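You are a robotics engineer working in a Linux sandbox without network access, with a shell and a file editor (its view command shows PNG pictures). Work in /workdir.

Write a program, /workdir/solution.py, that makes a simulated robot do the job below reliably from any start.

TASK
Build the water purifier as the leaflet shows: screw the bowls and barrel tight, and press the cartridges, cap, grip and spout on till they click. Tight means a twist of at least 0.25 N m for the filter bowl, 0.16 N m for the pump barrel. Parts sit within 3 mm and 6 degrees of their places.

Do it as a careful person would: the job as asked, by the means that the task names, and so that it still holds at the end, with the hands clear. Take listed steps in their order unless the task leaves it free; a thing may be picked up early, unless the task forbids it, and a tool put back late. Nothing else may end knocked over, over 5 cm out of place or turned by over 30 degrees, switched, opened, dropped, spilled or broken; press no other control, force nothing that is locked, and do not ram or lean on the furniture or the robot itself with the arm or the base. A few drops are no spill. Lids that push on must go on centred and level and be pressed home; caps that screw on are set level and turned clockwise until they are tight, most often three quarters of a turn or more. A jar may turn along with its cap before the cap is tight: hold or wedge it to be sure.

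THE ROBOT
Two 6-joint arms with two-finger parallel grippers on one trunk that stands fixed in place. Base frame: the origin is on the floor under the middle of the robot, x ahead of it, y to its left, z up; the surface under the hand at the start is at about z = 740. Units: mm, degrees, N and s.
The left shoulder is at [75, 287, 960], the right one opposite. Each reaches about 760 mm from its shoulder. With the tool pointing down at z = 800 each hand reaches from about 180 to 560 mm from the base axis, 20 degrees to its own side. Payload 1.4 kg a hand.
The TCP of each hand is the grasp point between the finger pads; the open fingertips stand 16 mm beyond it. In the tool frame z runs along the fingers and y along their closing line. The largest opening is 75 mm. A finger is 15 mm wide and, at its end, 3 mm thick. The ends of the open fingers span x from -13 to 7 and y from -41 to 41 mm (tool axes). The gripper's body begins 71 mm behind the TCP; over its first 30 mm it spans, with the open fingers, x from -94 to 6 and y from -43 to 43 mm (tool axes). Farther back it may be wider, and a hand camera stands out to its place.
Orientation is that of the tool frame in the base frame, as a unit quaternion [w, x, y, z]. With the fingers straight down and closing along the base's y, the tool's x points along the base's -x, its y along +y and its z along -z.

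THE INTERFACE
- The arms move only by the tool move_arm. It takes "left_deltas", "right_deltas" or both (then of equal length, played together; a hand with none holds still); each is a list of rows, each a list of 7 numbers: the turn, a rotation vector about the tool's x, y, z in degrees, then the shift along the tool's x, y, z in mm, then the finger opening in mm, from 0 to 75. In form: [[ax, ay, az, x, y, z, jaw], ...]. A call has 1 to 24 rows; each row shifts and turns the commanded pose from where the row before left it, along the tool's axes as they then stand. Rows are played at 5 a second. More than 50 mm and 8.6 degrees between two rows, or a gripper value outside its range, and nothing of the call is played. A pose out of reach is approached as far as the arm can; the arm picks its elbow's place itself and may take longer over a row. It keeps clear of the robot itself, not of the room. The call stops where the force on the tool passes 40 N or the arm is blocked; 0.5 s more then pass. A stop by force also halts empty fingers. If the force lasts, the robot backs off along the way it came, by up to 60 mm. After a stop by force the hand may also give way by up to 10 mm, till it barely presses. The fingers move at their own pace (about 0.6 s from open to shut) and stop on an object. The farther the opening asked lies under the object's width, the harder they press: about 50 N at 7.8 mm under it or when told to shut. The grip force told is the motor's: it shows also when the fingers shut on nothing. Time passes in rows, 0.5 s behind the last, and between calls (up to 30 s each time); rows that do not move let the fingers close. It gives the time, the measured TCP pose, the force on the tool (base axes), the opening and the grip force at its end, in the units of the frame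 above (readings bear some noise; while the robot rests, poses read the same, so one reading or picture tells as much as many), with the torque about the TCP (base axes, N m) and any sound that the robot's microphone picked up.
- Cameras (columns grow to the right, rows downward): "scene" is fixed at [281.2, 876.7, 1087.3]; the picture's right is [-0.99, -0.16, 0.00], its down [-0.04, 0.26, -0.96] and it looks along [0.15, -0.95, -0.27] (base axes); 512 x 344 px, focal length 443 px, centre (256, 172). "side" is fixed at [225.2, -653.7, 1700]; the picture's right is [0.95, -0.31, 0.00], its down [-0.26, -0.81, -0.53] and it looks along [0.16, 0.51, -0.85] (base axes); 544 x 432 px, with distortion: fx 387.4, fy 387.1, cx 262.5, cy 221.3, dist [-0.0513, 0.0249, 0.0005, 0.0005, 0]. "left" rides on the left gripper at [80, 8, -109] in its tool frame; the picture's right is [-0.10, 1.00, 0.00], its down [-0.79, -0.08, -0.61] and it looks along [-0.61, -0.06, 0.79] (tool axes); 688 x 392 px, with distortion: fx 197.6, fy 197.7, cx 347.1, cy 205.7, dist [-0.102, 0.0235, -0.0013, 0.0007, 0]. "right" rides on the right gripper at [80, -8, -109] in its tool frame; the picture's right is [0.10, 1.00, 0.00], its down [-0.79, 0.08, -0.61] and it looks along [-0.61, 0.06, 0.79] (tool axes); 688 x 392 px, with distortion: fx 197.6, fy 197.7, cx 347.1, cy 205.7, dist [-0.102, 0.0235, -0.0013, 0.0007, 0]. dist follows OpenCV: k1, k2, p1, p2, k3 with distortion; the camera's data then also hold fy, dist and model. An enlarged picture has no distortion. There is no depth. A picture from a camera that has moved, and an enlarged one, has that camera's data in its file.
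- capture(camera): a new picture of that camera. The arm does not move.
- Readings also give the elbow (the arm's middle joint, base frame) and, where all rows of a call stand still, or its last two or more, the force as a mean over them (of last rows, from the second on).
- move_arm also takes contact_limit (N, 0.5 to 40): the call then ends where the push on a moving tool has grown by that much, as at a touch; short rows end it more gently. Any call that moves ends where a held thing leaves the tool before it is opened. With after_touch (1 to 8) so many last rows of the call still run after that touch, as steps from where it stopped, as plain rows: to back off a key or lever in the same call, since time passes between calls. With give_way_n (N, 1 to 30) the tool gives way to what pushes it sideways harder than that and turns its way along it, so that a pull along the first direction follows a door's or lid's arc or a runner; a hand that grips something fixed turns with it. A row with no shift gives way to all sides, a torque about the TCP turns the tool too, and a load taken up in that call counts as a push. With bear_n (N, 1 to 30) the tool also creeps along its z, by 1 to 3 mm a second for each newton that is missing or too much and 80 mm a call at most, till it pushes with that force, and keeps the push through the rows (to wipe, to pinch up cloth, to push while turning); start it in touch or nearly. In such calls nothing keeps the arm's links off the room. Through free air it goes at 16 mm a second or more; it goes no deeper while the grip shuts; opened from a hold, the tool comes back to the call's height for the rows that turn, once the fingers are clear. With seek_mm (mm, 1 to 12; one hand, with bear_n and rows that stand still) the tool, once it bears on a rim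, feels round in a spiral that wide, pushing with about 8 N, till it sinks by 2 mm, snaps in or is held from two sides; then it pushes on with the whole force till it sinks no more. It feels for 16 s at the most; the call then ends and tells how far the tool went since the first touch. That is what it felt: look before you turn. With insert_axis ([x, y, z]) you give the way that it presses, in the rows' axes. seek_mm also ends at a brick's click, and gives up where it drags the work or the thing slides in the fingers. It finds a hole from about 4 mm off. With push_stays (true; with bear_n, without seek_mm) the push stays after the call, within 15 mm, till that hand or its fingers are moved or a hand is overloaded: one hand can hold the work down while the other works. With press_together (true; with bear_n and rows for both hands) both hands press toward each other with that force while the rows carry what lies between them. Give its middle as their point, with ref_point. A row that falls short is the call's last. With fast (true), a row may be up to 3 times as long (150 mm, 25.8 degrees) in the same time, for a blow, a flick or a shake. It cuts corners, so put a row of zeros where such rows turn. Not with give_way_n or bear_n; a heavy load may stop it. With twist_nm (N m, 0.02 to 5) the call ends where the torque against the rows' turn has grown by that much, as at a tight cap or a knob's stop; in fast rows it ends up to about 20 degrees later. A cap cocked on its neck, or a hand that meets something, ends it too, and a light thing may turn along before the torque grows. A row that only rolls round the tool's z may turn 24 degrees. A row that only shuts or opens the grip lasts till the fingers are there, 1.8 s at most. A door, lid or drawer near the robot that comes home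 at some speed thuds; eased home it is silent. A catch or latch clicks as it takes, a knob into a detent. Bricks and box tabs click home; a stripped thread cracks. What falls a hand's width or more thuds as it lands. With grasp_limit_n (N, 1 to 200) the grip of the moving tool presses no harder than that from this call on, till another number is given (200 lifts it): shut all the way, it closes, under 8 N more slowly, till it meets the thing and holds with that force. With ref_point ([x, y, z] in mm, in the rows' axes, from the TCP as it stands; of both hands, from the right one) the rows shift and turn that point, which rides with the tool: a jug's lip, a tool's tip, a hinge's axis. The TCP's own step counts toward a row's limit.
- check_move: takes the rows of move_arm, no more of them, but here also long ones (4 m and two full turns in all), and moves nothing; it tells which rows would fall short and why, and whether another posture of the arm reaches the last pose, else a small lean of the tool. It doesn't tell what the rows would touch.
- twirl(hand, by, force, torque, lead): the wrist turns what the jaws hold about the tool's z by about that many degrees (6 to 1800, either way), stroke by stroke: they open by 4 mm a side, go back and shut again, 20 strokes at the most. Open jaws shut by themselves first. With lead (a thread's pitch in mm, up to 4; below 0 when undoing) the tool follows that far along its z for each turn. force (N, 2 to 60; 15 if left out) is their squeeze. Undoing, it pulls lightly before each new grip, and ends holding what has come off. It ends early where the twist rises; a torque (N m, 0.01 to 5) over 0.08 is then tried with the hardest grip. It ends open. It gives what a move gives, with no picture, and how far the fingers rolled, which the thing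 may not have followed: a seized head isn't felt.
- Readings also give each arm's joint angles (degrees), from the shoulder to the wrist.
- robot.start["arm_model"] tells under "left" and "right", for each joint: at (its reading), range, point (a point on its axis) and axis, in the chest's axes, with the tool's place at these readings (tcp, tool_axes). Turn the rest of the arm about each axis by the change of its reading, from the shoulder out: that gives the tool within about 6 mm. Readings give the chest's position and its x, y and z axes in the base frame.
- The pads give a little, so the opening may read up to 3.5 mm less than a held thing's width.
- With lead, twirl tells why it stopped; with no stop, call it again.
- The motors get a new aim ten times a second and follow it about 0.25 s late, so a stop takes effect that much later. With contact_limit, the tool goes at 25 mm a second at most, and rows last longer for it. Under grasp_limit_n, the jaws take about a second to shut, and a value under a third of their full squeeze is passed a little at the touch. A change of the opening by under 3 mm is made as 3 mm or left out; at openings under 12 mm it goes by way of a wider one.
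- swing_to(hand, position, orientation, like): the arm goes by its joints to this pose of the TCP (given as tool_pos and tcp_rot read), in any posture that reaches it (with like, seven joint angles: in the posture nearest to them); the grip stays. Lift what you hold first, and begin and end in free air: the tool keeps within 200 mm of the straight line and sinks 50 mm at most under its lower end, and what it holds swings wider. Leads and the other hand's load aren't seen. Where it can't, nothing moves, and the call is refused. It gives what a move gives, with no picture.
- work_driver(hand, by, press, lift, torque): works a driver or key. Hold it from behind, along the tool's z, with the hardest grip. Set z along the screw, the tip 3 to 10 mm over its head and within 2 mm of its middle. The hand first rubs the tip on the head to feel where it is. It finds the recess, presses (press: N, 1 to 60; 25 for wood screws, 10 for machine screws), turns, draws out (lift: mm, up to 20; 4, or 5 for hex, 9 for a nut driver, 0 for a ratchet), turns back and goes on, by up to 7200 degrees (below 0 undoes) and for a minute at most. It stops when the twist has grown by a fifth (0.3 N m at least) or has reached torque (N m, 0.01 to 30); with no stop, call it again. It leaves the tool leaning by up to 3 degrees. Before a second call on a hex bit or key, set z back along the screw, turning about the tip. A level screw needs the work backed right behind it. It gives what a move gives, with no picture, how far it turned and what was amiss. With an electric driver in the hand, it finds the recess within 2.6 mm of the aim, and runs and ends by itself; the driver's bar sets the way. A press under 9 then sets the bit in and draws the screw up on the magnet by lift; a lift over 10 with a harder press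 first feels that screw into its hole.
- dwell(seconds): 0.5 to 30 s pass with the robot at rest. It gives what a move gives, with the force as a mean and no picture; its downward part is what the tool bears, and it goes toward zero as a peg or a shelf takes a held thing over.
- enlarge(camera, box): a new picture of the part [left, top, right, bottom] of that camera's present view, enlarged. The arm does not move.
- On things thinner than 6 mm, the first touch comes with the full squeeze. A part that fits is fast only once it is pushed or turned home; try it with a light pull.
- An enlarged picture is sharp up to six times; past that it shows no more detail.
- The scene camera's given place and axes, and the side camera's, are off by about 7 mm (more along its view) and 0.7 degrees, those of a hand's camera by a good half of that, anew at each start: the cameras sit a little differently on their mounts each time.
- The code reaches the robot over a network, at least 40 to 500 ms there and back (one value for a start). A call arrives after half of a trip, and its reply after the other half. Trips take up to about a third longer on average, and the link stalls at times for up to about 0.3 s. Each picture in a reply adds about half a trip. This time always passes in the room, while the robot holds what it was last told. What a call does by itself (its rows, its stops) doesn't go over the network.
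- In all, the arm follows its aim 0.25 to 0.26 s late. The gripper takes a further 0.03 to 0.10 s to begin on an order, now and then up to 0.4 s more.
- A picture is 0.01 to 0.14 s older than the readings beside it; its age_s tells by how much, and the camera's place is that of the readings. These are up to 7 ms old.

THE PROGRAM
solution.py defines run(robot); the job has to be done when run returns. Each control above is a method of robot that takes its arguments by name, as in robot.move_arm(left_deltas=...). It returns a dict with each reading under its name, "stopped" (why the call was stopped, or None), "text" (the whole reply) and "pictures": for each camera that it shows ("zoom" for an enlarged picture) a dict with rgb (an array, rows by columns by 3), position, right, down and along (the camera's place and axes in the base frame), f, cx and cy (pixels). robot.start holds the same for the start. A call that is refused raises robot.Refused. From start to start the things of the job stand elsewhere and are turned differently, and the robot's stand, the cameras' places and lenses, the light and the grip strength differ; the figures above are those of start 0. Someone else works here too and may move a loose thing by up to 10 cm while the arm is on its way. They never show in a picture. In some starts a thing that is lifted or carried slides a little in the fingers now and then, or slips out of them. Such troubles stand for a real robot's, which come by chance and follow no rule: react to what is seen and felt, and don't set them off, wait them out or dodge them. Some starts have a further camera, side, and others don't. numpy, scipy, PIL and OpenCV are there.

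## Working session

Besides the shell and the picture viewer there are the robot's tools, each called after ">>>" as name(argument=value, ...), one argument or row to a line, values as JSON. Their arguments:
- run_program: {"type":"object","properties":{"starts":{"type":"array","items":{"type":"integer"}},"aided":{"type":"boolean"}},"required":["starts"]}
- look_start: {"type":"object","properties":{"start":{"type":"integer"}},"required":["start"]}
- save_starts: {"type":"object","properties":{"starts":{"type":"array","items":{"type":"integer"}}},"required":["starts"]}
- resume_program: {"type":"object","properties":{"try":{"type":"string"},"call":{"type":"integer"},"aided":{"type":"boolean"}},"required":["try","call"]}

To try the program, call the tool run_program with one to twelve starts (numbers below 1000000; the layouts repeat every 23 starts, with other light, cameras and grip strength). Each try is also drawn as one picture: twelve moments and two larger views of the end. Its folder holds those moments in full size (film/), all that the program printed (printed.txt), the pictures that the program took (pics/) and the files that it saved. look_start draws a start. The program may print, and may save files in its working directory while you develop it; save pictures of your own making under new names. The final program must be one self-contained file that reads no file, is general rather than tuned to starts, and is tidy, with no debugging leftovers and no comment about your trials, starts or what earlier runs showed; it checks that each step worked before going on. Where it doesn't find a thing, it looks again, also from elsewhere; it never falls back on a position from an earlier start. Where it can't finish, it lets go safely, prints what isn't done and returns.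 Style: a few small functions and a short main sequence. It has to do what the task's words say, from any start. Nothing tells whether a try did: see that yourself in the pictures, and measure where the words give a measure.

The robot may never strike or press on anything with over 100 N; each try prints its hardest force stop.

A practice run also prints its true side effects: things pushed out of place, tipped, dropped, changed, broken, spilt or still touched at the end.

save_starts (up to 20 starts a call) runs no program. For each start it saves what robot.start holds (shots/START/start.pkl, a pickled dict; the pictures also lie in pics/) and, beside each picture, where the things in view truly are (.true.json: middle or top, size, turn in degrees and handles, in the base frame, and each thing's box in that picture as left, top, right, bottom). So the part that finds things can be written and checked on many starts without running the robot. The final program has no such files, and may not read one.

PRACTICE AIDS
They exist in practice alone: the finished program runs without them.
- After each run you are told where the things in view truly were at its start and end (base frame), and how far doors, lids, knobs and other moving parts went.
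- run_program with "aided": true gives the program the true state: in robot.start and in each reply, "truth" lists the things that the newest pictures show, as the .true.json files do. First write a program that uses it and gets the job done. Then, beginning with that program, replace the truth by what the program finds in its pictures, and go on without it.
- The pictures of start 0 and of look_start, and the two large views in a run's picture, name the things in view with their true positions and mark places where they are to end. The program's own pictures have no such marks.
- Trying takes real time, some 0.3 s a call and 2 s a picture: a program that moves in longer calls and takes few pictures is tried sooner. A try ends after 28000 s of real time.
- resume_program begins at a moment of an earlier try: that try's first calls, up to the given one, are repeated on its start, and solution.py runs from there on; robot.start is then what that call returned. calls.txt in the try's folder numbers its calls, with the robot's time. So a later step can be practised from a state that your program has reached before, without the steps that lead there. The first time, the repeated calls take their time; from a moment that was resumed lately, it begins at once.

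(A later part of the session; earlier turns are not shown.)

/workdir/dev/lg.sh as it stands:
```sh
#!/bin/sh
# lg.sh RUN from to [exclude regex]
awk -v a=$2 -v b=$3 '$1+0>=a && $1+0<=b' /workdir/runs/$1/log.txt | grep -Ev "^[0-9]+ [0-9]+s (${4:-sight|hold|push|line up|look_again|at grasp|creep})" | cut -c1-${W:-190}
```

```bash
cd /workdir; W=130 sh dev/lg.sh 051_start47 1040 1100 "sight|push|line up|hold|look_again" | head -14; echo; W=130 sh dev/lg.sh 051_start56 932 1160 "sight|push|line up|hold" | head -30; echo;  W=130 sh dev/lg.sh 051_start51 840 1700 "sight|push|line up|hold" | head -16
```

```text
1041 2030s ! stopped=None sound=['taken']
1041 2030s FELL n=purifier spout c=[-135.5 -124.0 8.7] yaw=30.00 tilt=91
1042 2031s RETRY why=the spout slipped out of the fingers
1047 2036s grasp part=spout cost=18.71 arm=right hold=1 askew=0 gap=34.00 tilt=58.00
1053 2052s at grasp off=[-0.5 0.2 -0.2 0.7 2.1 1.0] stopped=None
1054 2053s gripped gap=18.70 width=20.00
1090 2111s entered off=[1.0 -0.7 -0.5 2.2 0.5 2.1] mouth=18
1093 2116s placed #209 met=0.64 off=[-0.2 -0.0 18.1 0.5 0.2 1.2]
1093 2116s grasp part=spout cost=inf arm=left hold=0 askew=0 gap=34.00 tilt=-145.00
1093 2116s RETRY why=the spout cannot be reached
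1093 2116s grasp part=spout cost=inf arm=left hold=0 askew=0 gap=34.00 tilt=-145.00
1093 2116s RETRY why=the spout cannot be reached
1093 2116s grasp part=spout cost=inf arm=left hold=0 askew=0 gap=34.00 tilt=-145.00
1093 2116s RETRY why=the spout cannot be reached

932 1728s DROP at=[45.8 224.6 151.9] tilt=0.79
935 1732s ! stopped=None sound=['taken']
935 1732s FELL n=pump piston c=[59.4 220.0 88.0] yaw=-93.00 tilt=0
936 1734s RETRY why=the piston slipped out of the fingers
967 1794s grasp part=piston cost=7.84 arm=left hold=0 askew=0 gap=21.80 tilt=35.00
970 1803s look_again #159 score=0.32 mark=1 off=[0.1 -0.0 -0.0 -4.5 12.0 0.2]
973 1806s look_again #160 score=0.32 mark=1 off=[0.0 -0.0 -0.0 2.1 1.8 -0.1]
974 1808s at grasp off=[-0.0 0.1 -0.1 1.6 -0.8 -2.3] stopped=None
975 1809s gripped gap=6.10 width=7.80
995 1839s entered off=[0.5 0.2 0.1 -1.3 0.3 68.7] mouth=86
1002 1853s placed #169 met=0.09 off=[-0.0 0.0 -9.1 0.0 0.0 4.0]
1002 1853s RETRY why=the piston is not on its place
1004 1855s placed #171 met=0.08 off=[-0.0 0.0 0.0 0.0 0.0 0.1]
1007 1864s placed #173 met=0.11 off=[-0.0 -0.0 -0.0 0.0 -0.0 0.6]
1037 1920s grasp part=piston cost=18.18 arm=left hold=2 askew=0 gap=21.80 tilt=-75.00
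1040 1931s look_again #174 score=0.83 mark=1 off=[-0.1 0.2 -0.3 6.9 0.5 1.9]
1043 1934s look_again #175 score=0.81 mark=1 off=[0.0 -0.0 0.2 4.6 0.6 1.3]
1044 1936s at grasp off=[-0.0 0.2 -0.2 0.5 0.4 -3.9] stopped=None
1045 1937s gripped gap=6.80 width=7.80
1053 1956s set down off=[0.5 0.0 0.2 -1.5 2.6 5.4]
1055 1959s grasp part=piston cost=7.56 arm=right hold=0 askew=0 gap=21.80 tilt=35.00
1059 1972s look_again #178 score=0.66 mark=1 off=[0.1 0.0 0.0 2.0 9.9 0.0]
1062 1975s look_again #179 score=0.75 mark=1 off=[-0.0 0.0 0.0 0.4 -1.2 1.6]
1063 1977s at grasp off=[-0.3 0.1 0.0 1.1 0.9 0.1] stopped=None
1064 1978s gripped gap=6.80 width=7.80
1074 1992s entered off=[0.4 -0.3 0.4 1.8 0.2 89.0] mouth=86
1083 2004s entered off=[0.2 -0.1 0.2 -0.5 -1.0 85.1] mouth=86
1092 2017s entered off=[0.1 0.0 0.1 0.7 0.3 86.4] mouth=86
1099 2026s entered off=[0.3 -0.3 0.1 -0.8 -1.1 86.4] mouth=86
1106 2035s entered off=[-0.0 -0.2 0.2 -0.1 -0.3 86.0] mouth=86

840 1600s DROP at=[-1.1 108.9 192.3] tilt=0.17
841 1601s ! stopped=None sound=['heard: thud']
842 1604s ! stopped=None sound=['heard: thud, thud']
843 1604s ! stopped=None sound=['taken']
844 1605s RETRY why=the cap slipped out of the fingers
848 1610s placed #155 met=0.17 off=[0.0 -0.1 -0.0 0.0 -0.2 11.7]
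851 1619s placed #157 met=0.21 off=[0.1 -0.0 0.0 -0.2 0.1 12.2]
903 1695s rake cost=3.63 arm=right q=[48.4 58.1 66.4 22.1 1.4 -2.0] tip=[22.7 24.7 2.0] tilt=30.00 way=50.00
905 1709s look_again #158 score=0.07 mark=1 off=[0.0 0.0 1.2 -1.5 19.8 0.1]
948 1772s rake cost=4.61 arm=left q=[-40.7 40.7 104.5 5.2 -3.1 56.9] tip=[24.6 -19.2 1.4] tilt=30.00 way=50.00
952 1788s look_again #159 score=0.25 mark=1 off=[-0.0 -0.0 -0.2 -16.9 0.8 0.3]
952 1788s grasp part=cap cost=22.45 arm=left hold=0 askew=50 gap=75 tilt=54.00
955 1797s look_again #160 score=0.14 mark=1 off=[0.0 -0.1 -0.5 9.7 18.1 -0.2]
995 1862s rake cost=4.63 arm=right q=[32.2 29.3 123.4 -5.8 4.8 -61.0] tip=[23.6 12.6 5.9] tilt=30.00 way=50.00
997 1873s look_again #161 score=0.24 mark=1 off=[0.0 -0.1 -0.4 -0.8 15.8 -0.0]
997 1873s rake cost=4.47 arm=right q=[34.2 30.2 121.7 -5.1 4.7 -61.1] tip=[23.2 13.5 5.9] tilt=30.00 way=50.00
```

```bash
cd /workdir; ls; ls src dev; wc -l src/*.py; ls -d runs/* 2>/dev/null | tail -20
```

```text
dev
pics
runs
shots
solution.py
src
start0
tmp
dev:
__pycache__
basefit.py
build.sh
core.py
dbg.py
devsol.sh
dry.py
ed.py
final.py
fit.py
geo.py
geofit.py
harness.py
kin.py
kinfit.py
kinfit2.py
lg.sh
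mont.py
pics.py
screws.py
seals.py
sm.py
t1.py
t2.py
t3.py
t_fall.py
t_id.py
t_id2.py
t_id3.py
t_id4.py
t_plan.py
t_stroke.py
util.py
vis.py

src:
a_head.py
b_shapes.py
c_parts.py
c_view.py
d_arm.py
e_calib.py
f_bench.py
g_find.py
h_plan.py
i_hands.py
j_fit.py
k_main.py
   83 src/a_head.py
  176 src/b_shapes.py
   77 src/c_parts.py
  117 src/c_view.py
  206 src/d_arm.py
  106 src/e_calib.py
  107 src/f_bench.py
  127 src/g_find.py
  168 src/h_plan.py
  147 src/i_hands.py
  236 src/j_fit.py
  128 src/k_main.py
 1678 total
runs/049_start30
runs/049_start31
runs/049_start35
runs/049_start37
runs/049_start48
runs/049_start5
runs/049_start50
runs/050_start11
runs/051_start46
runs/051_start47
runs/051_start49
runs/051_start51
runs/051_start52
runs/051_start53
runs/051_start55
runs/051_start56
runs/051_start58
runs/051_start59
runs/051_start60
runs/051_start71
```

```bash
cd /workdir; cat src/a_head.py src/b_shapes.py src/c_parts.py
```

```text
"""Builds the water purifier with two soft arms and their hand cameras.

All poses are 4x4 matrices in mm, in the frame of the purifier's base: the origin lies on the table under
its middle, y points to its pump end and z up. A part's own z runs from its lower end to its upper end.
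"""
import collections
import contextlib
import copy
import itertools

import cv2
import numpy as np
from numpy.linalg import inv, norm
from scipy.optimize import least_squares
from scipy.spatial.transform import Rotation


class Failed(Exception):
    """A step did not work."""


class Stuck(Failed):
    """A held part can be taken neither to its seat nor to rest."""


# ---------------------------------------------------------------- geometry

X, Y, Z = np.eye(3)


def unit(v):
    return v / (norm(v, axis=-1, keepdims=True) + 1e-12)


def rot(axis, degrees):
    """Turn(s) about the axis x, y or z."""
    a = np.radians(degrees)
    T = np.tile(np.eye(4), np.shape(a) + (1, 1))
    i, j = {'x': (1, 2), 'y': (2, 0), 'z': (0, 1)}[axis]
    T[..., i, i] = T[..., j, j] = np.cos(a)
    T[..., j, i], T[..., i, j] = np.sin(a), -np.sin(a)
    return T


def shift(x=0, y=0, z=0):
    p = np.stack(np.broadcast_arrays(x, y, z), -1)
    T = np.tile(np.eye(4), p.shape[:-1] + (1, 1))
    T[..., :3, 3] = p
    return T


def frame(rotation, position):
    T = shift(*position)
    T[:3, :3] = rotation.as_matrix()
    return T


def apply(T, points):
    return np.asarray(points, float) @ np.swapaxes(T[..., :3, :3], -1, -2) + (T[:3, 3] if T.ndim == 2 else T[..., None, :3, 3])


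def twist(w, centre=np.zeros(3)):
    """The motion that turns by the rotation vector w[:3] about the centre and shifts by w[3:]."""
    R = Rotation.from_rotvec(w[:3], degrees=True)
    return frame(R, centre - R.apply(centre) + w[3:])


def untwist(T, centre=np.zeros(3)):
    return np.r_[Rotation.from_matrix(T[:3, :3]).as_rotvec(degrees=True), apply(T, centre) - centre]


def angle(a, b):
    return np.degrees(np.arccos(np.clip((unit(a) * unit(b)).sum(-1), -1, 1)))


def azimuth(v):
    return np.degrees(np.arctan2(v[..., 1], v[..., 0]))


def wrap(degrees):
    return (degrees + 180) % 360 - 180


# ---------------------------------------------------------------- shapes

# A material: the change of colour that is met on leaving its outline (zero: any change), and its brightness.
ANY = (0, 0, 0)
PAINT, BLUE, RED = ((1.5, 0, -1.1), 2), ((.8, 0, -.8), 3), ((-.8, .8, 0), 3)
BRASS, WHITE, BLACK = ((-.6, -.3, .8), 5), ((-.33, -.33, -.33), 8), ((.33, .33, .33), 1)
GREY, STEEL, WOOD = (ANY, 4), (ANY, 7), (ANY, 4)


def circle(n):
    a = np.arange(n) * 2 * np.pi / n
    return np.c_[np.cos(a), np.sin(a), 0 * a]


def between(a, b, spacing):
    n = max(int(norm(np.subtract(b, a)) / spacing), 1)
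    return a + (np.arange(n)[:, None] + .5) / n * np.subtract(b, a)


def edge_rows(points, along, outward, change):
    """Edge samples: each row holds a point, the edge's direction, its outer side and the change of colour."""
    return np.hstack(np.broadcast_arrays(points, along, outward, change))


def hull(planes):
    """A convex solid: its planes (outward normal, offset), filled up to a common number."""
    planes = np.array(planes, float)
    return np.resize(planes / norm(planes[:, :3], axis=1, keepdims=True), (14, 4))


class Cylinder:
    def __init__(self, radius, z0, z1, material, place=np.eye(4), ends=(1, 1), bores=(0, 0)):
        """ends: 0 where the rim doesn't show, 1 for a free end, or the material that goes on beyond it."""
        self.radius, self.z, self.material, self.place, self.ends, self.bores = radius, (z0, z1), material, place, ends, bores
        self.solid = hull(np.r_[np.c_[circle(12), [-.97 * radius] * 12], [[*Z, -z1], [*-Z, z0]]]) @ inv(place)
        self.skin = self.points(8)

    def points(self, spacing):
        ring = circle(4 * int(1.5 * self.radius / spacing + 1)) * self.radius
        levels = np.linspace(*self.z, int(np.ptp(self.z) / spacing) + 2)
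        return apply(self.place, np.vstack([ring + z * Z for z in levels] + [ring[::2] / 2 + z * Z for z in self.z]))

    def edges(self, eye):
        eye, r, (change, brightness) = apply(inv(self.place), eye), self.radius, self.material
        half = np.degrees(np.arccos(min(r / norm(eye[:2]), 1)))
        rows = [edge_rows(between(r * side + self.z[0] * Z, r * side + self.z[1] * Z, 4), Z, side, change)
                for side in rot('z', azimuth(eye) + np.array([-half, half]))[:, :3, 0]]
        for z, out, end, bore in zip(self.z, (-Z, Z), self.ends, self.bores):
            side = circle(int(10 + 1.4 * r))
            rim, along = r * side + z * Z, np.cross(Z, side)
            side_seen, face_seen = ((eye - rim) * side).sum(1) > 0, (eye - rim) @ out > 0
            if end == 1:
                rows.append(edge_rows(rim, along, side + out, change)[side_seen != face_seen])
                rows.append(edge_rows(rim, along, side - out, ANY)[side_seen & face_seen])
            elif end:
                rows.append(edge_rows(rim, along, out, np.sign(end[1] - brightness) * np.ones(3) / 3)[side_seen])
            if bore:
                rows.append(edge_rows(bore * side + z * Z, along, -side, ANY)[face_seen][::1 + (bore < r / 2)])
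        return moved_edges(self.place, np.vstack(rows))


class Box:
    def __init__(self, low, high, material, bevel=0.):
        self.low, self.high, self.material, self.bevel = np.array(low, float), np.array(high, float), material, bevel
        self.solid = hull(np.r_[np.c_[np.eye(3), .6 * bevel - self.high], np.c_[-np.eye(3), self.low + .6 * bevel]])
        self.skin = self.points(16)

    def points(self, spacing):
        axes = [np.linspace(a, b, int((b - a) / spacing) + 2) for a, b in zip(self.low, self.high)]
        grid = np.stack(np.meshgrid(*axes), -1).reshape(-1, 3)
        return grid[((grid == self.high) | (grid == self.low) & (Z == 0)).any(1)]

    def edges(self, eye):
        middle, half, rows = (self.low + self.high) / 2, (self.high - self.low) / 2 - self.bevel, []
        for n, m, along in [(s * n, t * m, np.cross(n, m)) for n, m in ((X, Y), (X, Z), (Y, Z)) for s in (-1, 1) for t in (-1, 1)]:
            corner = middle + (n + m) * half
            a, b = (eye - corner) @ n, (eye - corner) @ m
            if a * b < 0:
                out = unit(abs(b) * n + abs(a) * m)
                points = between(corner - along * half, corner + along * half, 6) + self.bevel * out
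                rows.append(edge_rows(points, along, out, self.material[0]))
        return np.vstack(rows)


class Fingertips:
    """The outline of the open fingers as the hand's camera sees it, in the tool frame."""
    middle = np.zeros(3)
    lines = [((6.5, 40.2, 14.5), (6.5, 44.4, -9), Y), ((6.5, 45.9, -14), (6.5, 50.9, -26), Y), ((5.5, 37.5, 16), (-2, 37.5, 16), Z),
             ((-7.3, 37.5, 14), (-24.6, 37.5, -8), Z - X), ((6.2, 37.8, 16), (6.2, 39.7, 16), Z)]

    def edges(self, pose, eye):
        return moved_edges(pose, np.vstack([edge_rows(between(a * m, b * m, 1 if a[2] != b[2] else .4), unit(b * m - a * m), out * m, PAINT[0])
                                            for a, b, out in self.lines for m in (X + Y + Z, X - Y + Z)]))


def moved_edges(T, rows):
    R = T[:3, :3].T
    return np.c_[rows[:, :3] @ R + T[:3, 3], rows[:, 3:6] @ R, rows[:, 6:9] @ R, rows[:, 9:]]


def hidden(points, eye, solids):
    """Which points the solids hide from the eye."""
    a = solids[..., :3] @ points.T + solids[..., 3:] + .4
    b = solids[..., :3] @ eye[:, None] + solids[..., 3:] + .4
    crossing = a / (a - b + 1e-12)
    enters = np.where(a > 0, np.where(b < 0, crossing, 9), 0).max(1)
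    leaves = np.where((a <= 0) & (b > 0), crossing, 1).min(1)
    return (enters < leaves).any(0)


class Shape:
    """A rigid thing made of cylinders and boxes."""

    def __init__(self, *pieces):
        self.pieces = pieces
        self.solids = np.array([p.solid for p in pieces])
        self.skin = np.vstack([p.skin for p in pieces])
        self.middle = (self.skin.min(0) + self.skin.max(0)) / 2

    def edges(self, pose, eye):
        """The edges that the thing shows to the eye at that pose."""
        eye = apply(inv(pose), eye)
        rows = np.vstack([p.edges(eye) for p in self.pieces])
        return moved_edges(pose, rows[~hidden(rows[:, :3], eye, self.solids)])


def tube(radius, path, material):
    """Cylinders along a path of (x, z) points."""
    return [Cylinder(radius, 0, np.hypot(c - a, d - b), material, shift(a, 0, b) @ rot('y', np.degrees(np.arctan2(c - a, d - b))),
                     (0, int((c, d) == path[-1]))) for (a, b), (c, d) in zip(path, path[1:])]


def cartridge(material):
    return Shape(Cylinder(16.5, 0, 14, GREY, ends=(1, material), bores=(6.5, 0)), Cylinder(16.1, 14, 74, material, ends=(0, 0)),
                 Cylinder(16.5, 74, 80, material, ends=(0, 1)))


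PUMP, SEDIMENT, CARBON, OUT = (shift(0, y, 25.8) for y in (105, 25, -60, -125))
BASE = Shape(
    Box((-36.4, -144.6, .9), (36.4, 144.6, 25.8), PAINT, bevel=2), Box((-11, 145, 0), (11, 166.5, 4.4), BLUE),
    Box((-11, -166.5, 0), (11, -145, 4.4), BLUE), Cylinder(11.9, 0, 18, BRASS, OUT, bores=(0, 6.4)),
    Cylinder(10.8, 0, 10, BRASS, PUMP, (1, 0)), Cylinder(9.5, 10, 14.2, BRASS, PUMP, (0, 1)),
    *[piece for boss in (SEDIMENT, CARBON) for piece in (
        Cylinder(20.5, 0, 12, WHITE, boss, (0, 0)), Cylinder(19.1, 12, 18.2, WHITE, boss, (0, 1)), Cylinder(5, 18, 28.4, WHITE, boss, (0, 1)))])
SEAL = Shape(Cylinder(26.5, 0, 4, RED, bores=(21.1, 21.1)))
BOWL = Shape(Cylinder(27, 0, 104, BLUE, bores=(22.5, 0)), Cylinder(17, 104, 108, BLUE, ends=(0, 0)))
BARREL = Shape(Cylinder(16, 0, 58.5, STEEL, ends=(1, 0), bores=(12.6, 0)), Cylinder(16.3, 58.5, 82, GREY, ends=(STEEL, STEEL)),
               Cylinder(16, 82, 100, STEEL, ends=(0, 1), bores=(0, 13)))
PISTON = Shape(Cylinder(11, 0, 12, RED), Cylinder(3.9, 12, 125, STEEL, ends=(0, 1)))
CAP = Shape(Cylinder(21, 0, 15, BLACK, bores=(16.5, 4.5)))
GRIP = Shape(Cylinder(12, 0, 17, RED, ends=(1, 0)), Cylinder(21, 17, 27, RED), Cylinder(13, 27, 31, RED, ends=(0, 0)))
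SPOUT = Shape(Cylinder(5.8, 0, 20, BRASS, ends=(1, 0)), Cylinder(10, 20, 40, BRASS),
              *tube(4.3, [(0, 40), (0, 68), (2.3, 76.5), (8.5, 82.7), (17, 85), (32.5, 85), (40.6, 81.6), (44, 73.5), (44, 65)], STEEL))
HOLDERS = Shape(Box((-24.5, -24.5, 0), (24.5, 24.5, 25), WOOD), Box((55, -90, 0), (95, -50, 20), WOOD))
RACK = Shape(Box((-23, -74, 0), (23, 74, 4), WOOD), Box((-17, -74, 0), (-11, 74, 10), WOOD), Box((11, -74, 0), (17, 74, 10), WOOD))


def hand_solids(gap):
    """The hand in the tool frame: fingers, body, wrist and camera."""
    fingers = [hull([(0, -s, 0, gap / 2), (0, s, .3, -gap / 2 - 7.5), (1, 0, 0, -7), (0, 0, 1, -16), (0, 0, -1, -60),
                     (-54, 0, 57, -1180), (-1, 0, 0, -101), (0, s, 0, -gap / 2 - 26)]) for s in (-1, 1)]
    return np.r_[fingers, HAND.solids]


def finger_points(gap):
    outline = [(7, 0, -48), (7, 0, 16), (-3, 0, 16), (-60, 0, -38), (-101, 0, -48), (-40, 0, -48), (-10, 0, 0)]
    points = np.vstack([outline] + [between(a, b, 8) for a, b in zip(outline, outline[1:])])
    thickness = np.interp(points[:, 2:], [-50, -10, 16], [26, 7, 2.7])
    return np.vstack([points + side * Y * (gap / 2 + share * thickness) for side in (-1, 1) for share in (0, 1)])


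HAND = Shape(Box((-101, -43, -85), (6, 43, -48), GREY), Cylinder(32, -200, -85, GREY, shift(x=-44)),
             Box((-15, -14, -132), (75, 14, -114), GREY), Cylinder(14.5, -21, 21, GREY, shift(87.3, 0, -118.5) @ rot('x', 90)))
HAND_POINTS = np.vstack([piece.points(spacing) for piece, spacing in zip(HAND.pieces, (18, 20, 18, 9))])


# ---------------------------------------------------------------- the parts

TILTS, SPINS = np.r_[-145:50:10, -140, -40, 50, 54, 58, 65:130:10, 130:146:5], np.arange(0, 360, 9)


def lying(height, slope=0, spin=0):
    return shift(z=height) @ rot('y', 90 + slope) @ rot('z', spin)


def upended(length):
    return shift(z=length) @ rot('x', 180)


def within(points, solids, margin=0):
    """Whether any of the points (of each set) is inside one of the solids."""
    depths = points @ solids[..., :3].reshape(-1, 3).T + solids[..., 3].ravel()
    return (depths.reshape(*points.shape[:-1], *solids.shape[:2]).max(-1) < margin).any((-1, -2))


Hold = collections.namedtuple('Hold', 'spot width depth aside squeeze fits', defaults=(0, 200, True))
Hold.__doc__ = """Where to grip a part: height or place, width, depth between the fingers, way off its axis, force, and whether for fitting."""


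class Part:
    """A loose part, where it is (pose) and where it belongs (seat).

    rests: how it may rest on the table. tumbles: how else it may come to rest after a fall.
    mark: a stretch of its length, and by how much that is lighter or rougher than the same stretch at its other end.
    fill: the share of its outline that has its colour. 
    mouths: the heights over its seat at which it has to pass an edge, and how well it has to be lined up there.
    """

    def __init__(self, name, shape, colour, seat, mouths, rests, holds, mark=None, fill=1., keyed=False, torque=0, tumbles=()):
        self.name, self.shape, self.colour, self.seat, self.mouths, self.torque = name, shape, colour, seat, mouths, torque
        self.mark, self.fill, self.keyed, self.entry, self.holds = mark, fill, keyed, mouths[0][0], [Hold(*hold) for hold in holds]
        self.pose = self.last_seen = None
        self.fell = self.placed = self.fast = self.fitted = False
        self.rests, self.tumbles = ([shift(*-apply(pose, shape.middle)[:2]) @ pose for pose in poses] for poses in (rests, tumbles))
        self.spots = np.array([hold.spot if np.ndim(hold.spot) else shift(z=hold.spot) for hold in self.holds])
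        self.widths, self.depths, aside = np.transpose([hold[1:4] for hold in self.holds])
        self.grasps = (self.spots[:, None, None] @ rot('z', SPINS) @ rot('y', 180 - TILTS[:, None])
                       @ shift(2.8 - .3 * self.depths, aside, -self.depths)[:, None, None])
        self.clear = np.array([[~within(apply(inv(row), shape.skin), hand_solids(width + 4)) for row in rows]
                               for rows, width in zip(self.grasps, self.widths)])

    @property
    def middle(self):
        return apply(self.pose, self.shape.middle)

    def lose(self):
        self.pose, self.last_seen, self.placed = None, self.middle, False


def purifier_parts():
    """The parts in the order of the leaflet."""
    upright, bosses = np.eye(4), (SEDIMENT, CARBON)
    return [
        *(Part('seal', SEAL, 'red', boss @ shift(z=22), [(4, .7)], [shift(z=10), upright],
               [Hold(2, 5.4, depth, aside, 20) for depth in (13, 16) for aside in (-23.8, 23.8)] + [Hold(2, 53, 14.5, squeeze=10, fits=False)],
               fill=.35) for boss in bosses),
        *(Part(f'{name} cartridge', cartridge(material), 'grey', boss @ shift(z=18.2), [(10, .8)], [lying(16.5), upright],
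               [(66, 32.5, 6), (68, 32.5, 12), (40, 32.5, 8), (12, 32.5, 12)], (5, 13, cue, contrast), tumbles=[upended(80)])
          for name, material, boss, cue, contrast in (('sediment', WHITE, SEDIMENT, 'rough', -.42), ('carbon', BLACK, CARBON, 'light', .4))),
        *(Part('bowl', BOWL, 'blue', boss @ shift(z=4), [(94, 2.5), (14, 1.2)], [lying(27), upright],
               [(88, 54, 2), (90, 54, 12), (55, 54, 7), (14, 54, 12)], (76, 98, 'rough', .25), torque=.25, tumbles=[upended(108)])
          for boss in bosses),
        Part('barrel', BARREL, 'grey', PUMP, [(14, 1.2)], [lying(16.2), upright],
             [(85, 32.5, 6), (88, 32.5, 12), (50, 32.5, 8), (12, 32.5, 12)], (62, 78, 'light', -.17), torque=.16, tumbles=[upended(100)]),
        Part('piston', PISTON, 'red', PUMP @ shift(z=14.2), [(86, 1)], [shift(z=4), upright, lying(11.7, 3.6)],
             [(112, 7.8, 6), (108, 7.8, 12), (108, 7.8, 14), (50, 7.8, 10, 0, 200, False)], fill=.12),
        Part('cap', CAP, 'grey', PUMP @ shift(z=91.5), [(37.5, .5), (8.5, .8)], [upright], [(10, 42, 12)], tumbles=[lying(21), upended(15)]),
        Part('grip', GRIP, 'red', PUMP @ shift(z=127), [(12, .5)], [upright], [(22, 42, 6), (24, 42, 12)],
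             tumbles=[lying(21), lying(10.6, -28), upended(31)]),
        Part('spout', SPOUT, 'brass', OUT @ rot('z', -90), [(18, .6)], [lying(10, 0, -83), lying(10, 0, 83)],
             [(29, 20, 9), (29, 20, 12), (74, 8.6, 4), (55, 8.6, 10), (shift(24, 0, 85) @ rot('y', 90), 8.6, 11)], fill=.4, keyed=True)]
```

```bash
cd /workdir; cat src/c_view.py src/d_arm.py src/e_calib.py
```

```text
# ---------------------------------------------------------------- pictures

class View:
    """A picture without distortion, the pose of its camera and the solids that stand in its way."""

    def __init__(self, picture, pose, screens):
        self.rgb, self.pose, self.screens = picture['rgb'], pose, screens
        self.f, self.centre = picture['f'], np.array([picture['cx'], picture['cy']]) - .5
        self.image = cv2.GaussianBlur(np.sqrt(self.rgb.astype(np.float32) + 4), (0, 0), .7)

    def behind(self, solids):
        """The same view with further solids in its way."""
        view = copy.copy(self)
        view.screens = np.r_[self.screens, solids @ self.pose]
        return view

    def local(self, points):
        return (points - self.pose[:3, 3]) @ self.pose[:3, :3]

    def project(self, points):
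        p = self.local(points)
        return self.centre + self.f * p[..., :2] / np.maximum(p[..., 2:], 1)

    def covers(self, pixels):
        return ((pixels > 3) & (pixels < np.array(self.rgb.shape[1::-1]) - 4)).all(-1)

    def sees(self, points):
        return self.covers(self.project(points)) & ~hidden(self.local(points), np.zeros(3), self.screens)

    def normals(self, edges):
        """Where the edges lie in the picture, and their outward directions there."""
        pixels = self.project(edges[:, :3])
        normal = unit(self.project(edges[:, :3] + .1 * edges[:, 3:6]) - pixels) @ [[0, 1], [-1, 0]]
        outward = self.project(edges[:, :3] + .1 * edges[:, 6:9]) - pixels
        return pixels, normal * np.where((outward * normal).sum(1) < 0, -1, 1)[:, None]


def sample(image, pixels):
    p = pixels.astype(np.float32).reshape(len(pixels), -1, 2)
    values = cv2.remap(image, p[..., 0], p[..., 1], cv2.INTER_LINEAR, borderMode=cv2.BORDER_REPLICATE)
    return values.reshape(pixels.shape[:-1] + image.shape[2:])


def contrast(steps, change):
    """How strong the colour steps are, and how strong in the way that is expected."""
    grey = steps.mean(-1, keepdims=True)
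    strength = np.sqrt(grey[..., 0] ** 2 + 4 * ((steps - grey) ** 2).mean(-1))
    return strength, np.where(change.any(-1), np.maximum((steps * change).sum(-1), 0), .7 * strength)


def nearest_edges(view, edges, reach):
    """For each edge sample: the way (px) to the picture's edge, the trust in it and the direction."""
    pixels, normal = view.normals(edges)
    k = np.arange(-int(2 * reach) - 3, int(2 * reach) + 4)
    across = pixels[:, None] + k[:, None] * normal[:, None]
    along = 1.5 * normal[:, None] @ [[0, 1], [-1, 0]]
    colours = sum(sample(view.image, across + s * along) for s in (-1, 0, 1)) / 3
    strength, fitting = contrast(colours[:, 2:] - colours[:, :-2], edges[:, None, 9:])
    before, here, after, fitting, k = strength[:, :-2], strength[:, 1:-1], strength[:, 2:], fitting[:, 1:-1], k[2:-2]
    merit = np.where((here >= before) & (here > after), fitting / (fitting + .6), 0) * np.exp(-.5 * (k / reach) ** 2)
    best = np.arange(len(edges)), merit.argmax(1)
    way = k[best[1]] + np.clip((before - after) / (2 * (before - 2 * here + after) - 1e-6), -.5, .5)[best]
    return way, (merit[best] > 0) * fitting[best] ** 2 / (fitting[best] ** 2 + .09), normal


def fit(shape, pose, views, spread, reach=6, colours=True):
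    """Moves the pose till the shape's edges lie on those of the pictures. Gives it and the share of edges met.

    spread: how far it may be expected to turn (degrees) and shift (mm), about and along the world's axes.
    colours: whether the edges have to show the changes of colour that they do against the table.
    """
    prior, start, met = np.diag(1 / np.square(spread, dtype=float)), pose, 0
    for reach in np.repeat(np.geomspace(reach, 1.3, 5), 2):
        centre, rows = apply(pose, shape.middle), []
        for view in views:
            edges = shape.edges(pose, view.pose[:3, 3])
            edges = edges[view.sees(edges[:, :3])]
            edges[:, 9:] *= colours
            if len(edges):
                way, trust, normal = nearest_edges(view, edges, reach)
                p = view.local(edges[:, :3])
                pull = view.f / p[:, 2:] * np.c_[normal, -(normal * p[:, :2]).sum(1) / p[:, 2]] @ view.pose[:3, :3].T
                rows.append(np.c_[np.radians(np.cross(edges[:, :3] - centre, pull)), pull, way, trust])
        if sum(map(len, rows)) < 12:
            return start, 0
        rows, step = np.vstack(rows), np.zeros(6)
        J, way, trust = rows[:, :6], rows[:, 6], rows[:, 7]
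        back = prior @ untwist(start @ inv(pose), centre)
        for _ in range(4):
            weight = trust / (1 + (2 * (way - J @ step) / reach) ** 2) ** 2 / reach
            step = np.linalg.solve(J.T * weight @ J + prior, J.T * weight @ way + back)
        pose, met = twist(step, centre) @ pose, np.mean(trust * (abs(way - J @ step) < 1.3))
    return pose, met


def search(shape, poses, view, span, count=3):
    """Slides each of the poses over the table by up to span mm; gives those that meet the most edges."""
    pixel = norm(apply(poses[0], shape.middle) - view.pose[:3, 3]) / view.f
    step = max(span / 30, 2 * pixel, 2.5)
    blur = cv2.GaussianBlur(view.image, (0, 0), .5 * step / pixel)
    slopes = [cv2.Sobel(blur, cv2.CV_32F, i, 1 - i) * (step / pixel / 5) for i in (1, 0)]
    offsets = np.stack(np.meshgrid(*[np.arange(-span, span + 1, step)] * 2, [0]), -1).reshape(-1, 3)
    found = []
    for pose in poses:
        edges = shape.edges(pose, view.pose[:3, 3])
        edges = edges[::len(edges) // 70 + 1]
        normal = view.normals(edges)[1].astype(np.float32)[:, None, :, None]
        pixels = view.project(edges[:, None, :3] + offsets)
        gx, gy = (sample(s, pixels) for s in slopes)
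        fitting = contrast(gx * normal[:, :, 0] + gy * normal[:, :, 1], edges[:, None, 9:].astype(np.float32))[1]
        askew = contrast(gx * normal[:, :, 1] - gy * normal[:, :, 0], np.zeros(3))[0]
        fitting = np.maximum(fitting - askew, 0) * view.covers(pixels)
        merit = (fitting / (fitting + .4)).mean(0)
        found.append((merit.max(), shift(*offsets[merit.argmax()]) @ pose))
    return [pose for _, pose in sorted(found, key=lambda f: -f[0])[:count]]


# ---------------------------------------------------------------- arms

LOW, HIGH = np.array([-100, -80, 32, -84, -84, -114]), np.array([100, 112, 165, 84, 84, 114])
FOREARM, CRANK = np.hypot(60, 245), np.degrees(np.arctan2(60, 245))
SHOULDER = np.eye(6)[1]
FRICTION = np.array([.28, .6, .22, .22, .42, .35])
STIFFNESS = np.array([80, 80, 80, 10, 10, 10])
FLEX = .05
TABLE = 740
OPEN = 75


def links(side, q):
    """The poses of elbow, wrist and tool in the robot's frame for the joint angles q."""
    q = np.moveaxis(q, -1, 0)
    elbow = shift(60, 300 * side, 960) @ rot('z', q[0]) @ shift(20) @ rot('y', q[1]) @ shift(z=264) @ rot('y', q[2])
    wrist = elbow @ shift(-60, 0, 245) @ rot('y', q[3]) @ shift(z=74)
    return elbow, wrist, wrist @ rot('x', q[4]) @ rot('z', q[5]) @ shift(44, 0, 166.3)


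def forward(side, q):
    return links(side, q)[2]


def inverse(side, T):
    """The joint angles for the tool's pose in the robot's frame; NaN where it is out of reach."""
    wrist = (T @ [-44, 0, -166.3, 1])[..., :3] - [60, 300 * side, 960]
    M = rot('z', -azimuth(wrist)) @ T
    pitch = np.radians((np.degrees(np.arctan2(M[..., 0, 2], M[..., 2, 2])) + 40) % 360 - 40)
    r, z = np.hypot(wrist[..., 0], wrist[..., 1]) - 20 - 74 * np.sin(pitch), wrist[..., 2] - 74 * np.cos(pitch)
    with np.errstate(invalid='ignore'):
        bend = np.arccos((r * r + z * z - 264 ** 2 - FOREARM ** 2) / (2 * 264 * FOREARM))
    lift = np.arctan2(r, z) - np.arctan2(FOREARM * np.sin(bend), 264 + FOREARM * np.cos(bend))
    q = [np.radians(azimuth(wrist)), lift, bend, pitch - lift - bend,
         np.arcsin(np.clip(-M[..., 1, 2], -1, 1)), np.arctan2(M[..., 1, 0], M[..., 1, 1])]
    return np.degrees(np.stack(q, -1)) + [0, 0, CRANK, -CRANK, 0, 0]


def camera_pose(picture):
    return frame(Rotation.from_matrix(np.transpose([picture[k] for k in ('right', 'down', 'along')])), picture['position'])


def straight(a, b):
    """Poses along the straight way from a to b."""
    w = untwist(b @ inv(a), a[:3, 3])
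    n = int(max(norm(w[:3]) / 4, norm(w[3:]) / 8)) + 1
    return np.array([twist(w * k / n, a[:3, 3]) @ a for k in range(1, n + 1)])


class Arm:
    """One arm: turns its readings into true poses and drives it against the friction of its joints.

    fix: the correction of its pose by the last close look. shunned: poses at which a step has failed.
    hold: the held part's pose in the tool frame. anchor: the same as it was gripped or has last slid to.
    """

    def __init__(self, robot, name):
        self.robot, self.name, self.side = robot, name, 1 if name == 'left' else -1
        self.offset, self.sag, self.stand = np.zeros(6), np.zeros(3), np.array([-530., 0, -TABLE])
        self.fix, self.jaw, self.shunned = np.eye(4), OPEN, []
        self.part = self.grasp = self.hold = self.anchor = None
        self.read(robot.start)
        self.aim, self.lead, self.lens = self.q, np.zeros(6), robot.start['pictures'][name]
        self.mount = self.told_mount = inv(forward(self.side, self.q)) @ camera_pose(self.lens)

    def read(self, reply):
        w, x, y, z = reply[self.name + '_tcp_rot']
        self.q = inverse(self.side, frame(Rotation.from_quat([x, y, z, w]), reply[self.name + '_tool_pos']))
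        self.gap, self.force = reply[self.name + '_finger_gap'], np.array(reply[self.name + '_contact_force'])
        self.torque = np.array(reply[self.name + '_ft_torque'])

    def error(self, q):
        """By how much the joints truly stand beyond their readings."""
        levers = np.sin(np.radians(np.cumsum(q[..., 1:4], -1))) * [1, 1, .8]
        error = np.zeros_like(q) + self.offset
        error[..., 1:4] += self.sag * np.cumsum(levers[..., ::-1], -1)[..., ::-1]
        return error

    def pose_at(self, q):
        return self.fix @ shift(*self.stand) @ forward(self.side, q + self.error(q))

    @property
    def pose(self):
        return self.pose_at(self.q)

    @property
    def droop(self):
        """How far the tool hangs below its aim."""
        return (self.pose_at(self.aim - self.lead) - self.pose)[2, 3]

    @property
    def slid(self):
        """Whether the held part has slid so far that it had better be gripped anew."""
        return norm((inv(self.hold) - self.grasp.tool)[:3, 3]) > 10

    @property
    def shoulder(self):
        return self.stand + [60, 300 * self.side, 960]

    def joints(self, T):
        """The readings at which the tool truly has that pose."""
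        q = inverse(self.side, inv(self.fix @ shift(*self.stand)) @ T)
        return q - self.error(q - self.offset)

    def room(self, T):
        """Degrees left to the nearest joint limit at that pose; below zero where it is out of reach."""
        q = self.joints(T)
        return np.nan_to_num(np.minimum(q - LOW, HIGH - q).min(-1), nan=-99)

    def send(self, aims, **options):
        """Plays rows that take the arm's aim through these joint angles."""
        poses = forward(self.side, np.vstack([self.aim, *aims]))
        rows = [[*map(float, untwist(inv(a) @ b)), float(self.jaw)] for a, b in zip(poses, poses[1:])]
        try:
            reply = self.robot.move_arm(**{self.name + '_deltas': rows}, **options)
        except self.robot.Refused as refusal:
            raise Failed(f'a move was refused: {refusal}')
        self.read(reply)
        self.aim = self.q if reply['stopped'] else aims[-1]
        heard = reply['text'].partition('heard:')[2].partition('\n')[0]
        if self.part and self.part.placed and ('snap' in heard or 'click' in heard):
            self.part.fast = True
        if self.part and self.gap < 2:
            raise Failed(f'the {self.part.name} slipped out of the fingers')
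        return reply

    def follow(self, path, pace=30, free=True, **options):
        """Goes along a path of joint readings at about pace mm a row; a free arm also makes up for its droop."""
        path = np.vstack([self.q, *path])
        if np.isnan(path).any():
            raise Failed(f'the {self.name} arm cannot reach there')
        poses = forward(self.side, path)
        turns = Rotation.from_matrix((inv(poses[:-1]) @ poses[1:])[:, :3, :3]).magnitude()
        lengths = np.r_[0, np.cumsum(np.maximum(norm(np.diff(poses[:, :3, 3], axis=0), axis=1), 320 * turns))]
        n = int(lengths[-1] / pace) + 2
        marks = lengths[-1] * np.clip((np.arange(n + 1) - .5) / (n - 1), 0, 1)
        steps = np.transpose([np.interp(marks, lengths, column) for column in path.T])
        aims, bias = [], (self.aim - self.q - self.lead) * (free and norm((self.pose_at(self.aim - self.lead) - self.pose)[:3, 3]) < 30)
        for before, q in zip(steps, steps[1:]):
            self.lead = np.clip(self.lead + 8 * (q - before), -FRICTION, FRICTION)
            aims.append(q + self.lead + bias)
        for k in range(0, len(aims), 24):
            reply = self.send(aims[k:k + 24], **options)
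            if reply['stopped']:
                break
        return reply

    def move(self, T, pace=20, **options):
        """Takes the tool straight to a pose."""
        return self.follow(self.joints(straight(self.pose, T)), pace, **options)

    def land(self, T, point):
        """Comes down to a pose with all joints sliding, the one way in which the arm stops twice at about the same place."""
        turns = 3 * unit(np.array(list(itertools.product((-1, -.4, .4, 1), repeat=3))))
        q = self.joints(np.array([[twist(share * np.r_[turn, 15 * Z], point) @ T for share in (1, .5, 0)] for turn in turns]))
        slides = (q[:, 0] - q[:, 2]) / FRICTION
        merit = abs(slides[:, :5]).min(1) + 9 * (slides[:, 0] > 0) + 3 * (slides[:, :5] * self.lead[:5] < 0).sum(1) / 5
        return checked(self, self.follow(q[np.nan_to_num(merit).argmax()], 5))

    def strain(self, q, point, force, torque=np.zeros(3)):
        """How far the aim must lie beyond q for the tool to push and twist so at that point (N, N m)."""
        motions = np.array([untwist(T, point) for T in self.pose_at(q + .01 * np.eye(6)) @ inv(self.pose_at(q))]) * 100
        return np.degrees((motions[:, :3] @ torque + np.degrees(motions[:, 3:]) @ force / 1000) / STIFFNESS)

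    def lean(self, aim, **options):
        if np.isnan(aim).any():
            raise Failed(f'the {self.name} arm cannot reach there')
        return self.send(np.linspace(self.aim, aim, 3 + int(abs(aim - self.aim).sum() / 5))[1:], **options)

    def push(self, T, point, most, rise=2.5):
        """Takes the tool straight down to T, against up to so many N, and eases off; a click ends it, too."""
        bias, force = self.aim - self.q, 0
        left = untwist(self.pose @ inv(T), point)[5]
        for _ in range(60):
            q = self.joints(shift(z=left - 3) @ T)
            strain = self.strain(q, point, -force * Z)
            reply = self.lean(q + bias + (1 + FLEX) * strain)
            here = self.q - FLEX * strain * (not reply['stopped'])
            before, left = left, untwist(self.pose_at(here) @ inv(T), point)[5]
            note('push', F=force, left=left, at=untwist(self.pose_at(here) @ inv(T), point)[:5], read=self.force)
            if self.part and self.part.fast or reply['stopped'] or left < 0 or force == most and before - left < .7:
                break
            force = np.clip(force + rise * np.clip(1 - (before - left) / 2.5, -2, 1), 0, most)
        self.lean(here + bias)

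    def grip(self, jaw, **options):
        self.jaw = jaw
        return self.send([self.aim], **options)

    def look(self, points=None):
        """An enlarged picture that holds these points, or all that lies before the fingers."""
        height, width = self.lens['rgb'].shape[:2]
        centre, box = np.array([self.lens['cx'], self.lens['cy']]), np.array([width / 4, 0, width * 3 / 4, height / 2])
        if points is not None:
            p = apply(inv(self.pose @ self.mount), points)
            p = np.clip(p[:, :2] / np.maximum(p[:, 2:], 1), -1.3, 1.3)
            r2 = (p ** 2).sum(1, keepdims=True)
            pixels = centre + self.lens['f'] * p * (1 + self.lens['dist'][0] * r2 + self.lens['dist'][1] * r2 ** 2)
            half = np.maximum(np.ptp(pixels, axis=0) / 2 + 5, np.array([width, height]) / 12)
            middle = np.clip((pixels.min(0) + pixels.max(0)) / 2, half, [width, height] - half)
            box = np.clip(np.r_[middle - half, middle + half], 0, [width, height] * 2)
        picture = self.robot.enlarge(camera=self.name, box=[int(b) for b in box])['pictures']['zoom']
        self.q = inverse(self.side, camera_pose(picture) @ inv(self.told_mount))
        return View(picture, self.pose @ self.mount, hand_solids(self.gap)[:3] @ self.mount)


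# ---------------------------------------------------------------- calibration

def viewpoints(arm, target, near, far, roll=0):
    """Postures, high over the table, from which the hand's camera sees the target; the steepest looks come first."""
    rng = np.random.default_rng(0)
    way, roll = unit(rng.normal([.5, 0, -1], .6, (2000, 3))), rng.uniform(-roll, roll, 2000)
    eyes = target - way * rng.uniform(near, far, (2000, 1))
    radial = azimuth(eyes - arm.shoulder)
    upright = wrap(azimuth(way) - radial) * -way[:, 2]
    poses = (shift(*eyes.T) @ rot('z', azimuth(way)) @ rot('y', angle(way, Z)) @ rot('z', roll + upright)
             @ rot('y', 15) @ shift(-80, 0, 109))[np.argsort(way[:, 2])]
    return arm.joints(poses[(arm.room(poses) > 4) & (poses[:, 2, 3] > 215) & (poses[:, 0, 3] - arm.stand[0] > 270)])


def parking(arm):
    return np.array([30 * arm.side, 0, 85, 80, 0, 0])


def swing(arm, q):
    """Goes by the joints to q."""
    arm.fix = np.eye(4)
    reply = arm.follow(np.linspace(arm.q, q, 30)[1:], 36)
    if reply['stopped']:
        raise Failed(f'the {arm.name} arm was stopped: {reply["stopped"]}')


def find_base(view, span):
    """Where the base seems to be for a camera whose pose is known only roughly, and the share of its edges met."""
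    guesses = [shift(z=z) @ rot('x', tilt) @ rot('z', yaw) for z in (-22, 0, 22) for tilt in (-4, 0, 4) for yaw in (-7, -3.5, 0, 3.5, 7)]
    found = [search(BASE, [rot('y', lean) @ guess for lean in (-4, 0, 4)], view, 20, 1)[0] for guess in search(BASE, guesses, view, span, 4)]
    return max((fit(BASE, pose, [view], [4, 4, 4, 30, 30, 20], 8) for pose in found), key=lambda f: f[1])


def measure_mount(arm):
    """Learns where the camera sits on the hand from a picture of the fingertips."""
    view = arm.look(apply(arm.pose, [(0, y, z) for y in (-55, 55) for z in (-25, 30)]))
    view.pose, view.screens = np.eye(4), view.screens[:0]
    guesses = search(Fingertips(), shift(z=np.arange(-12, 13, 4)) @ inv(arm.told_mount), view, 14)
    hand, met = max((fit(Fingertips(), guess, [view], [.3, .3, .3, 5, 5, 5], 8) for guess in guesses), key=lambda f: f[1])
    if met > .55:
        arm.mount = inv(hand)
    return met > .55


def tune(arm, sights, mount):
    """Fits the arm's joint errors, stand and camera mount to sights of the base: (readings, true camera pose)."""
    stand = np.r_[arm.stand[:2], -TABLE]
    q, cameras = (np.array(column) for column in zip(*sights))

    def misfit(x):
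        arm.offset, arm.stand, arm.mount, arm.sag = x[:6], stand + x[6:9], twist(x[9:15], 10 * Z) @ mount, x[15:]
        errors = [untwist(e) / [.2, .3, .15, .6, .6, .6] for e in arm.pose_at(q) @ arm.mount @ inv(cameras)]
        return np.r_[np.ravel(errors), x / np.repeat([2.5, 60, 1, .3, .4, .15, .4], [6, 2, 1, 3, 3, 2, 1])]

    start = least_squares(misfit, np.zeros(18)).x
    misfit(least_squares(misfit, start, loss='soft_l1').x)


def varied(arm, q, count):
    """A short tour through so many of the postures, as unlike each other as can be."""
    chosen = [arm.q]
    for _ in range(count):
        chosen.append(q[np.min([norm(q - c, axis=1) for c in chosen], 0).argmax()])
    tour = [chosen.pop(0)]
    while chosen:
        tour.append(chosen.pop(int(np.argmin([abs(c - tour[-1]).max() for c in chosen]))))
    return tour[1:]


def calibrate(arm):
    """Finds the base, then learns the arm's errors from pictures of it."""
    first = arm.stand
    for aside, distance in ((0, 500), (150, 480), (-150, 480), (0, 400)):
        arm.stand = first + [0, aside, 0]
        swing(arm, viewpoints(arm, np.zeros(3), distance - 20, distance + 20)[0])
        if measure_mount(arm):
            view = arm.look()
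            base, met = find_base(view, 200)
            if met > .6:
                break
    else:
        raise Failed('the base is not to be seen')
    arm.stand = arm.stand - base[:3, 3] * [1, 1, 0]
    mount, shots, sights = arm.mount, [(arm.q, view)], [(arm.q, inv(base) @ view.pose)]
    tune(arm, sights, mount)
    for q in varied(arm, viewpoints(arm, 26 * Z, 290, 420, 90), 8):
        swing(arm, q)
        view = arm.look(BASE.skin * 1.15)
        base, met = find_base(view, 45) if len(sights) < 5 else fit(BASE, np.eye(4), [view], [1, 1, 1, 5, 5, 5], 12)
        shots.append((arm.q, view))
        if met > .6:
            sights.append((arm.q, inv(base) @ view.pose))
            tune(arm, sights, mount)
    for _ in range(2):
        sights = []
        for q, view in shots:
            view.pose = arm.pose_at(q) @ arm.mount
            base, met = fit(BASE, np.eye(4), [view], [.5, .5, .5, 3, 3, 3], 5)
            if met > .55:
                sights.append((q, inv(base) @ view.pose))
        if len(sights) < 6:
            raise Failed(f'the {arm.name} arm could not be calibrated')
        tune(arm, sights, mount)
    swing(arm, parking(arm))
```

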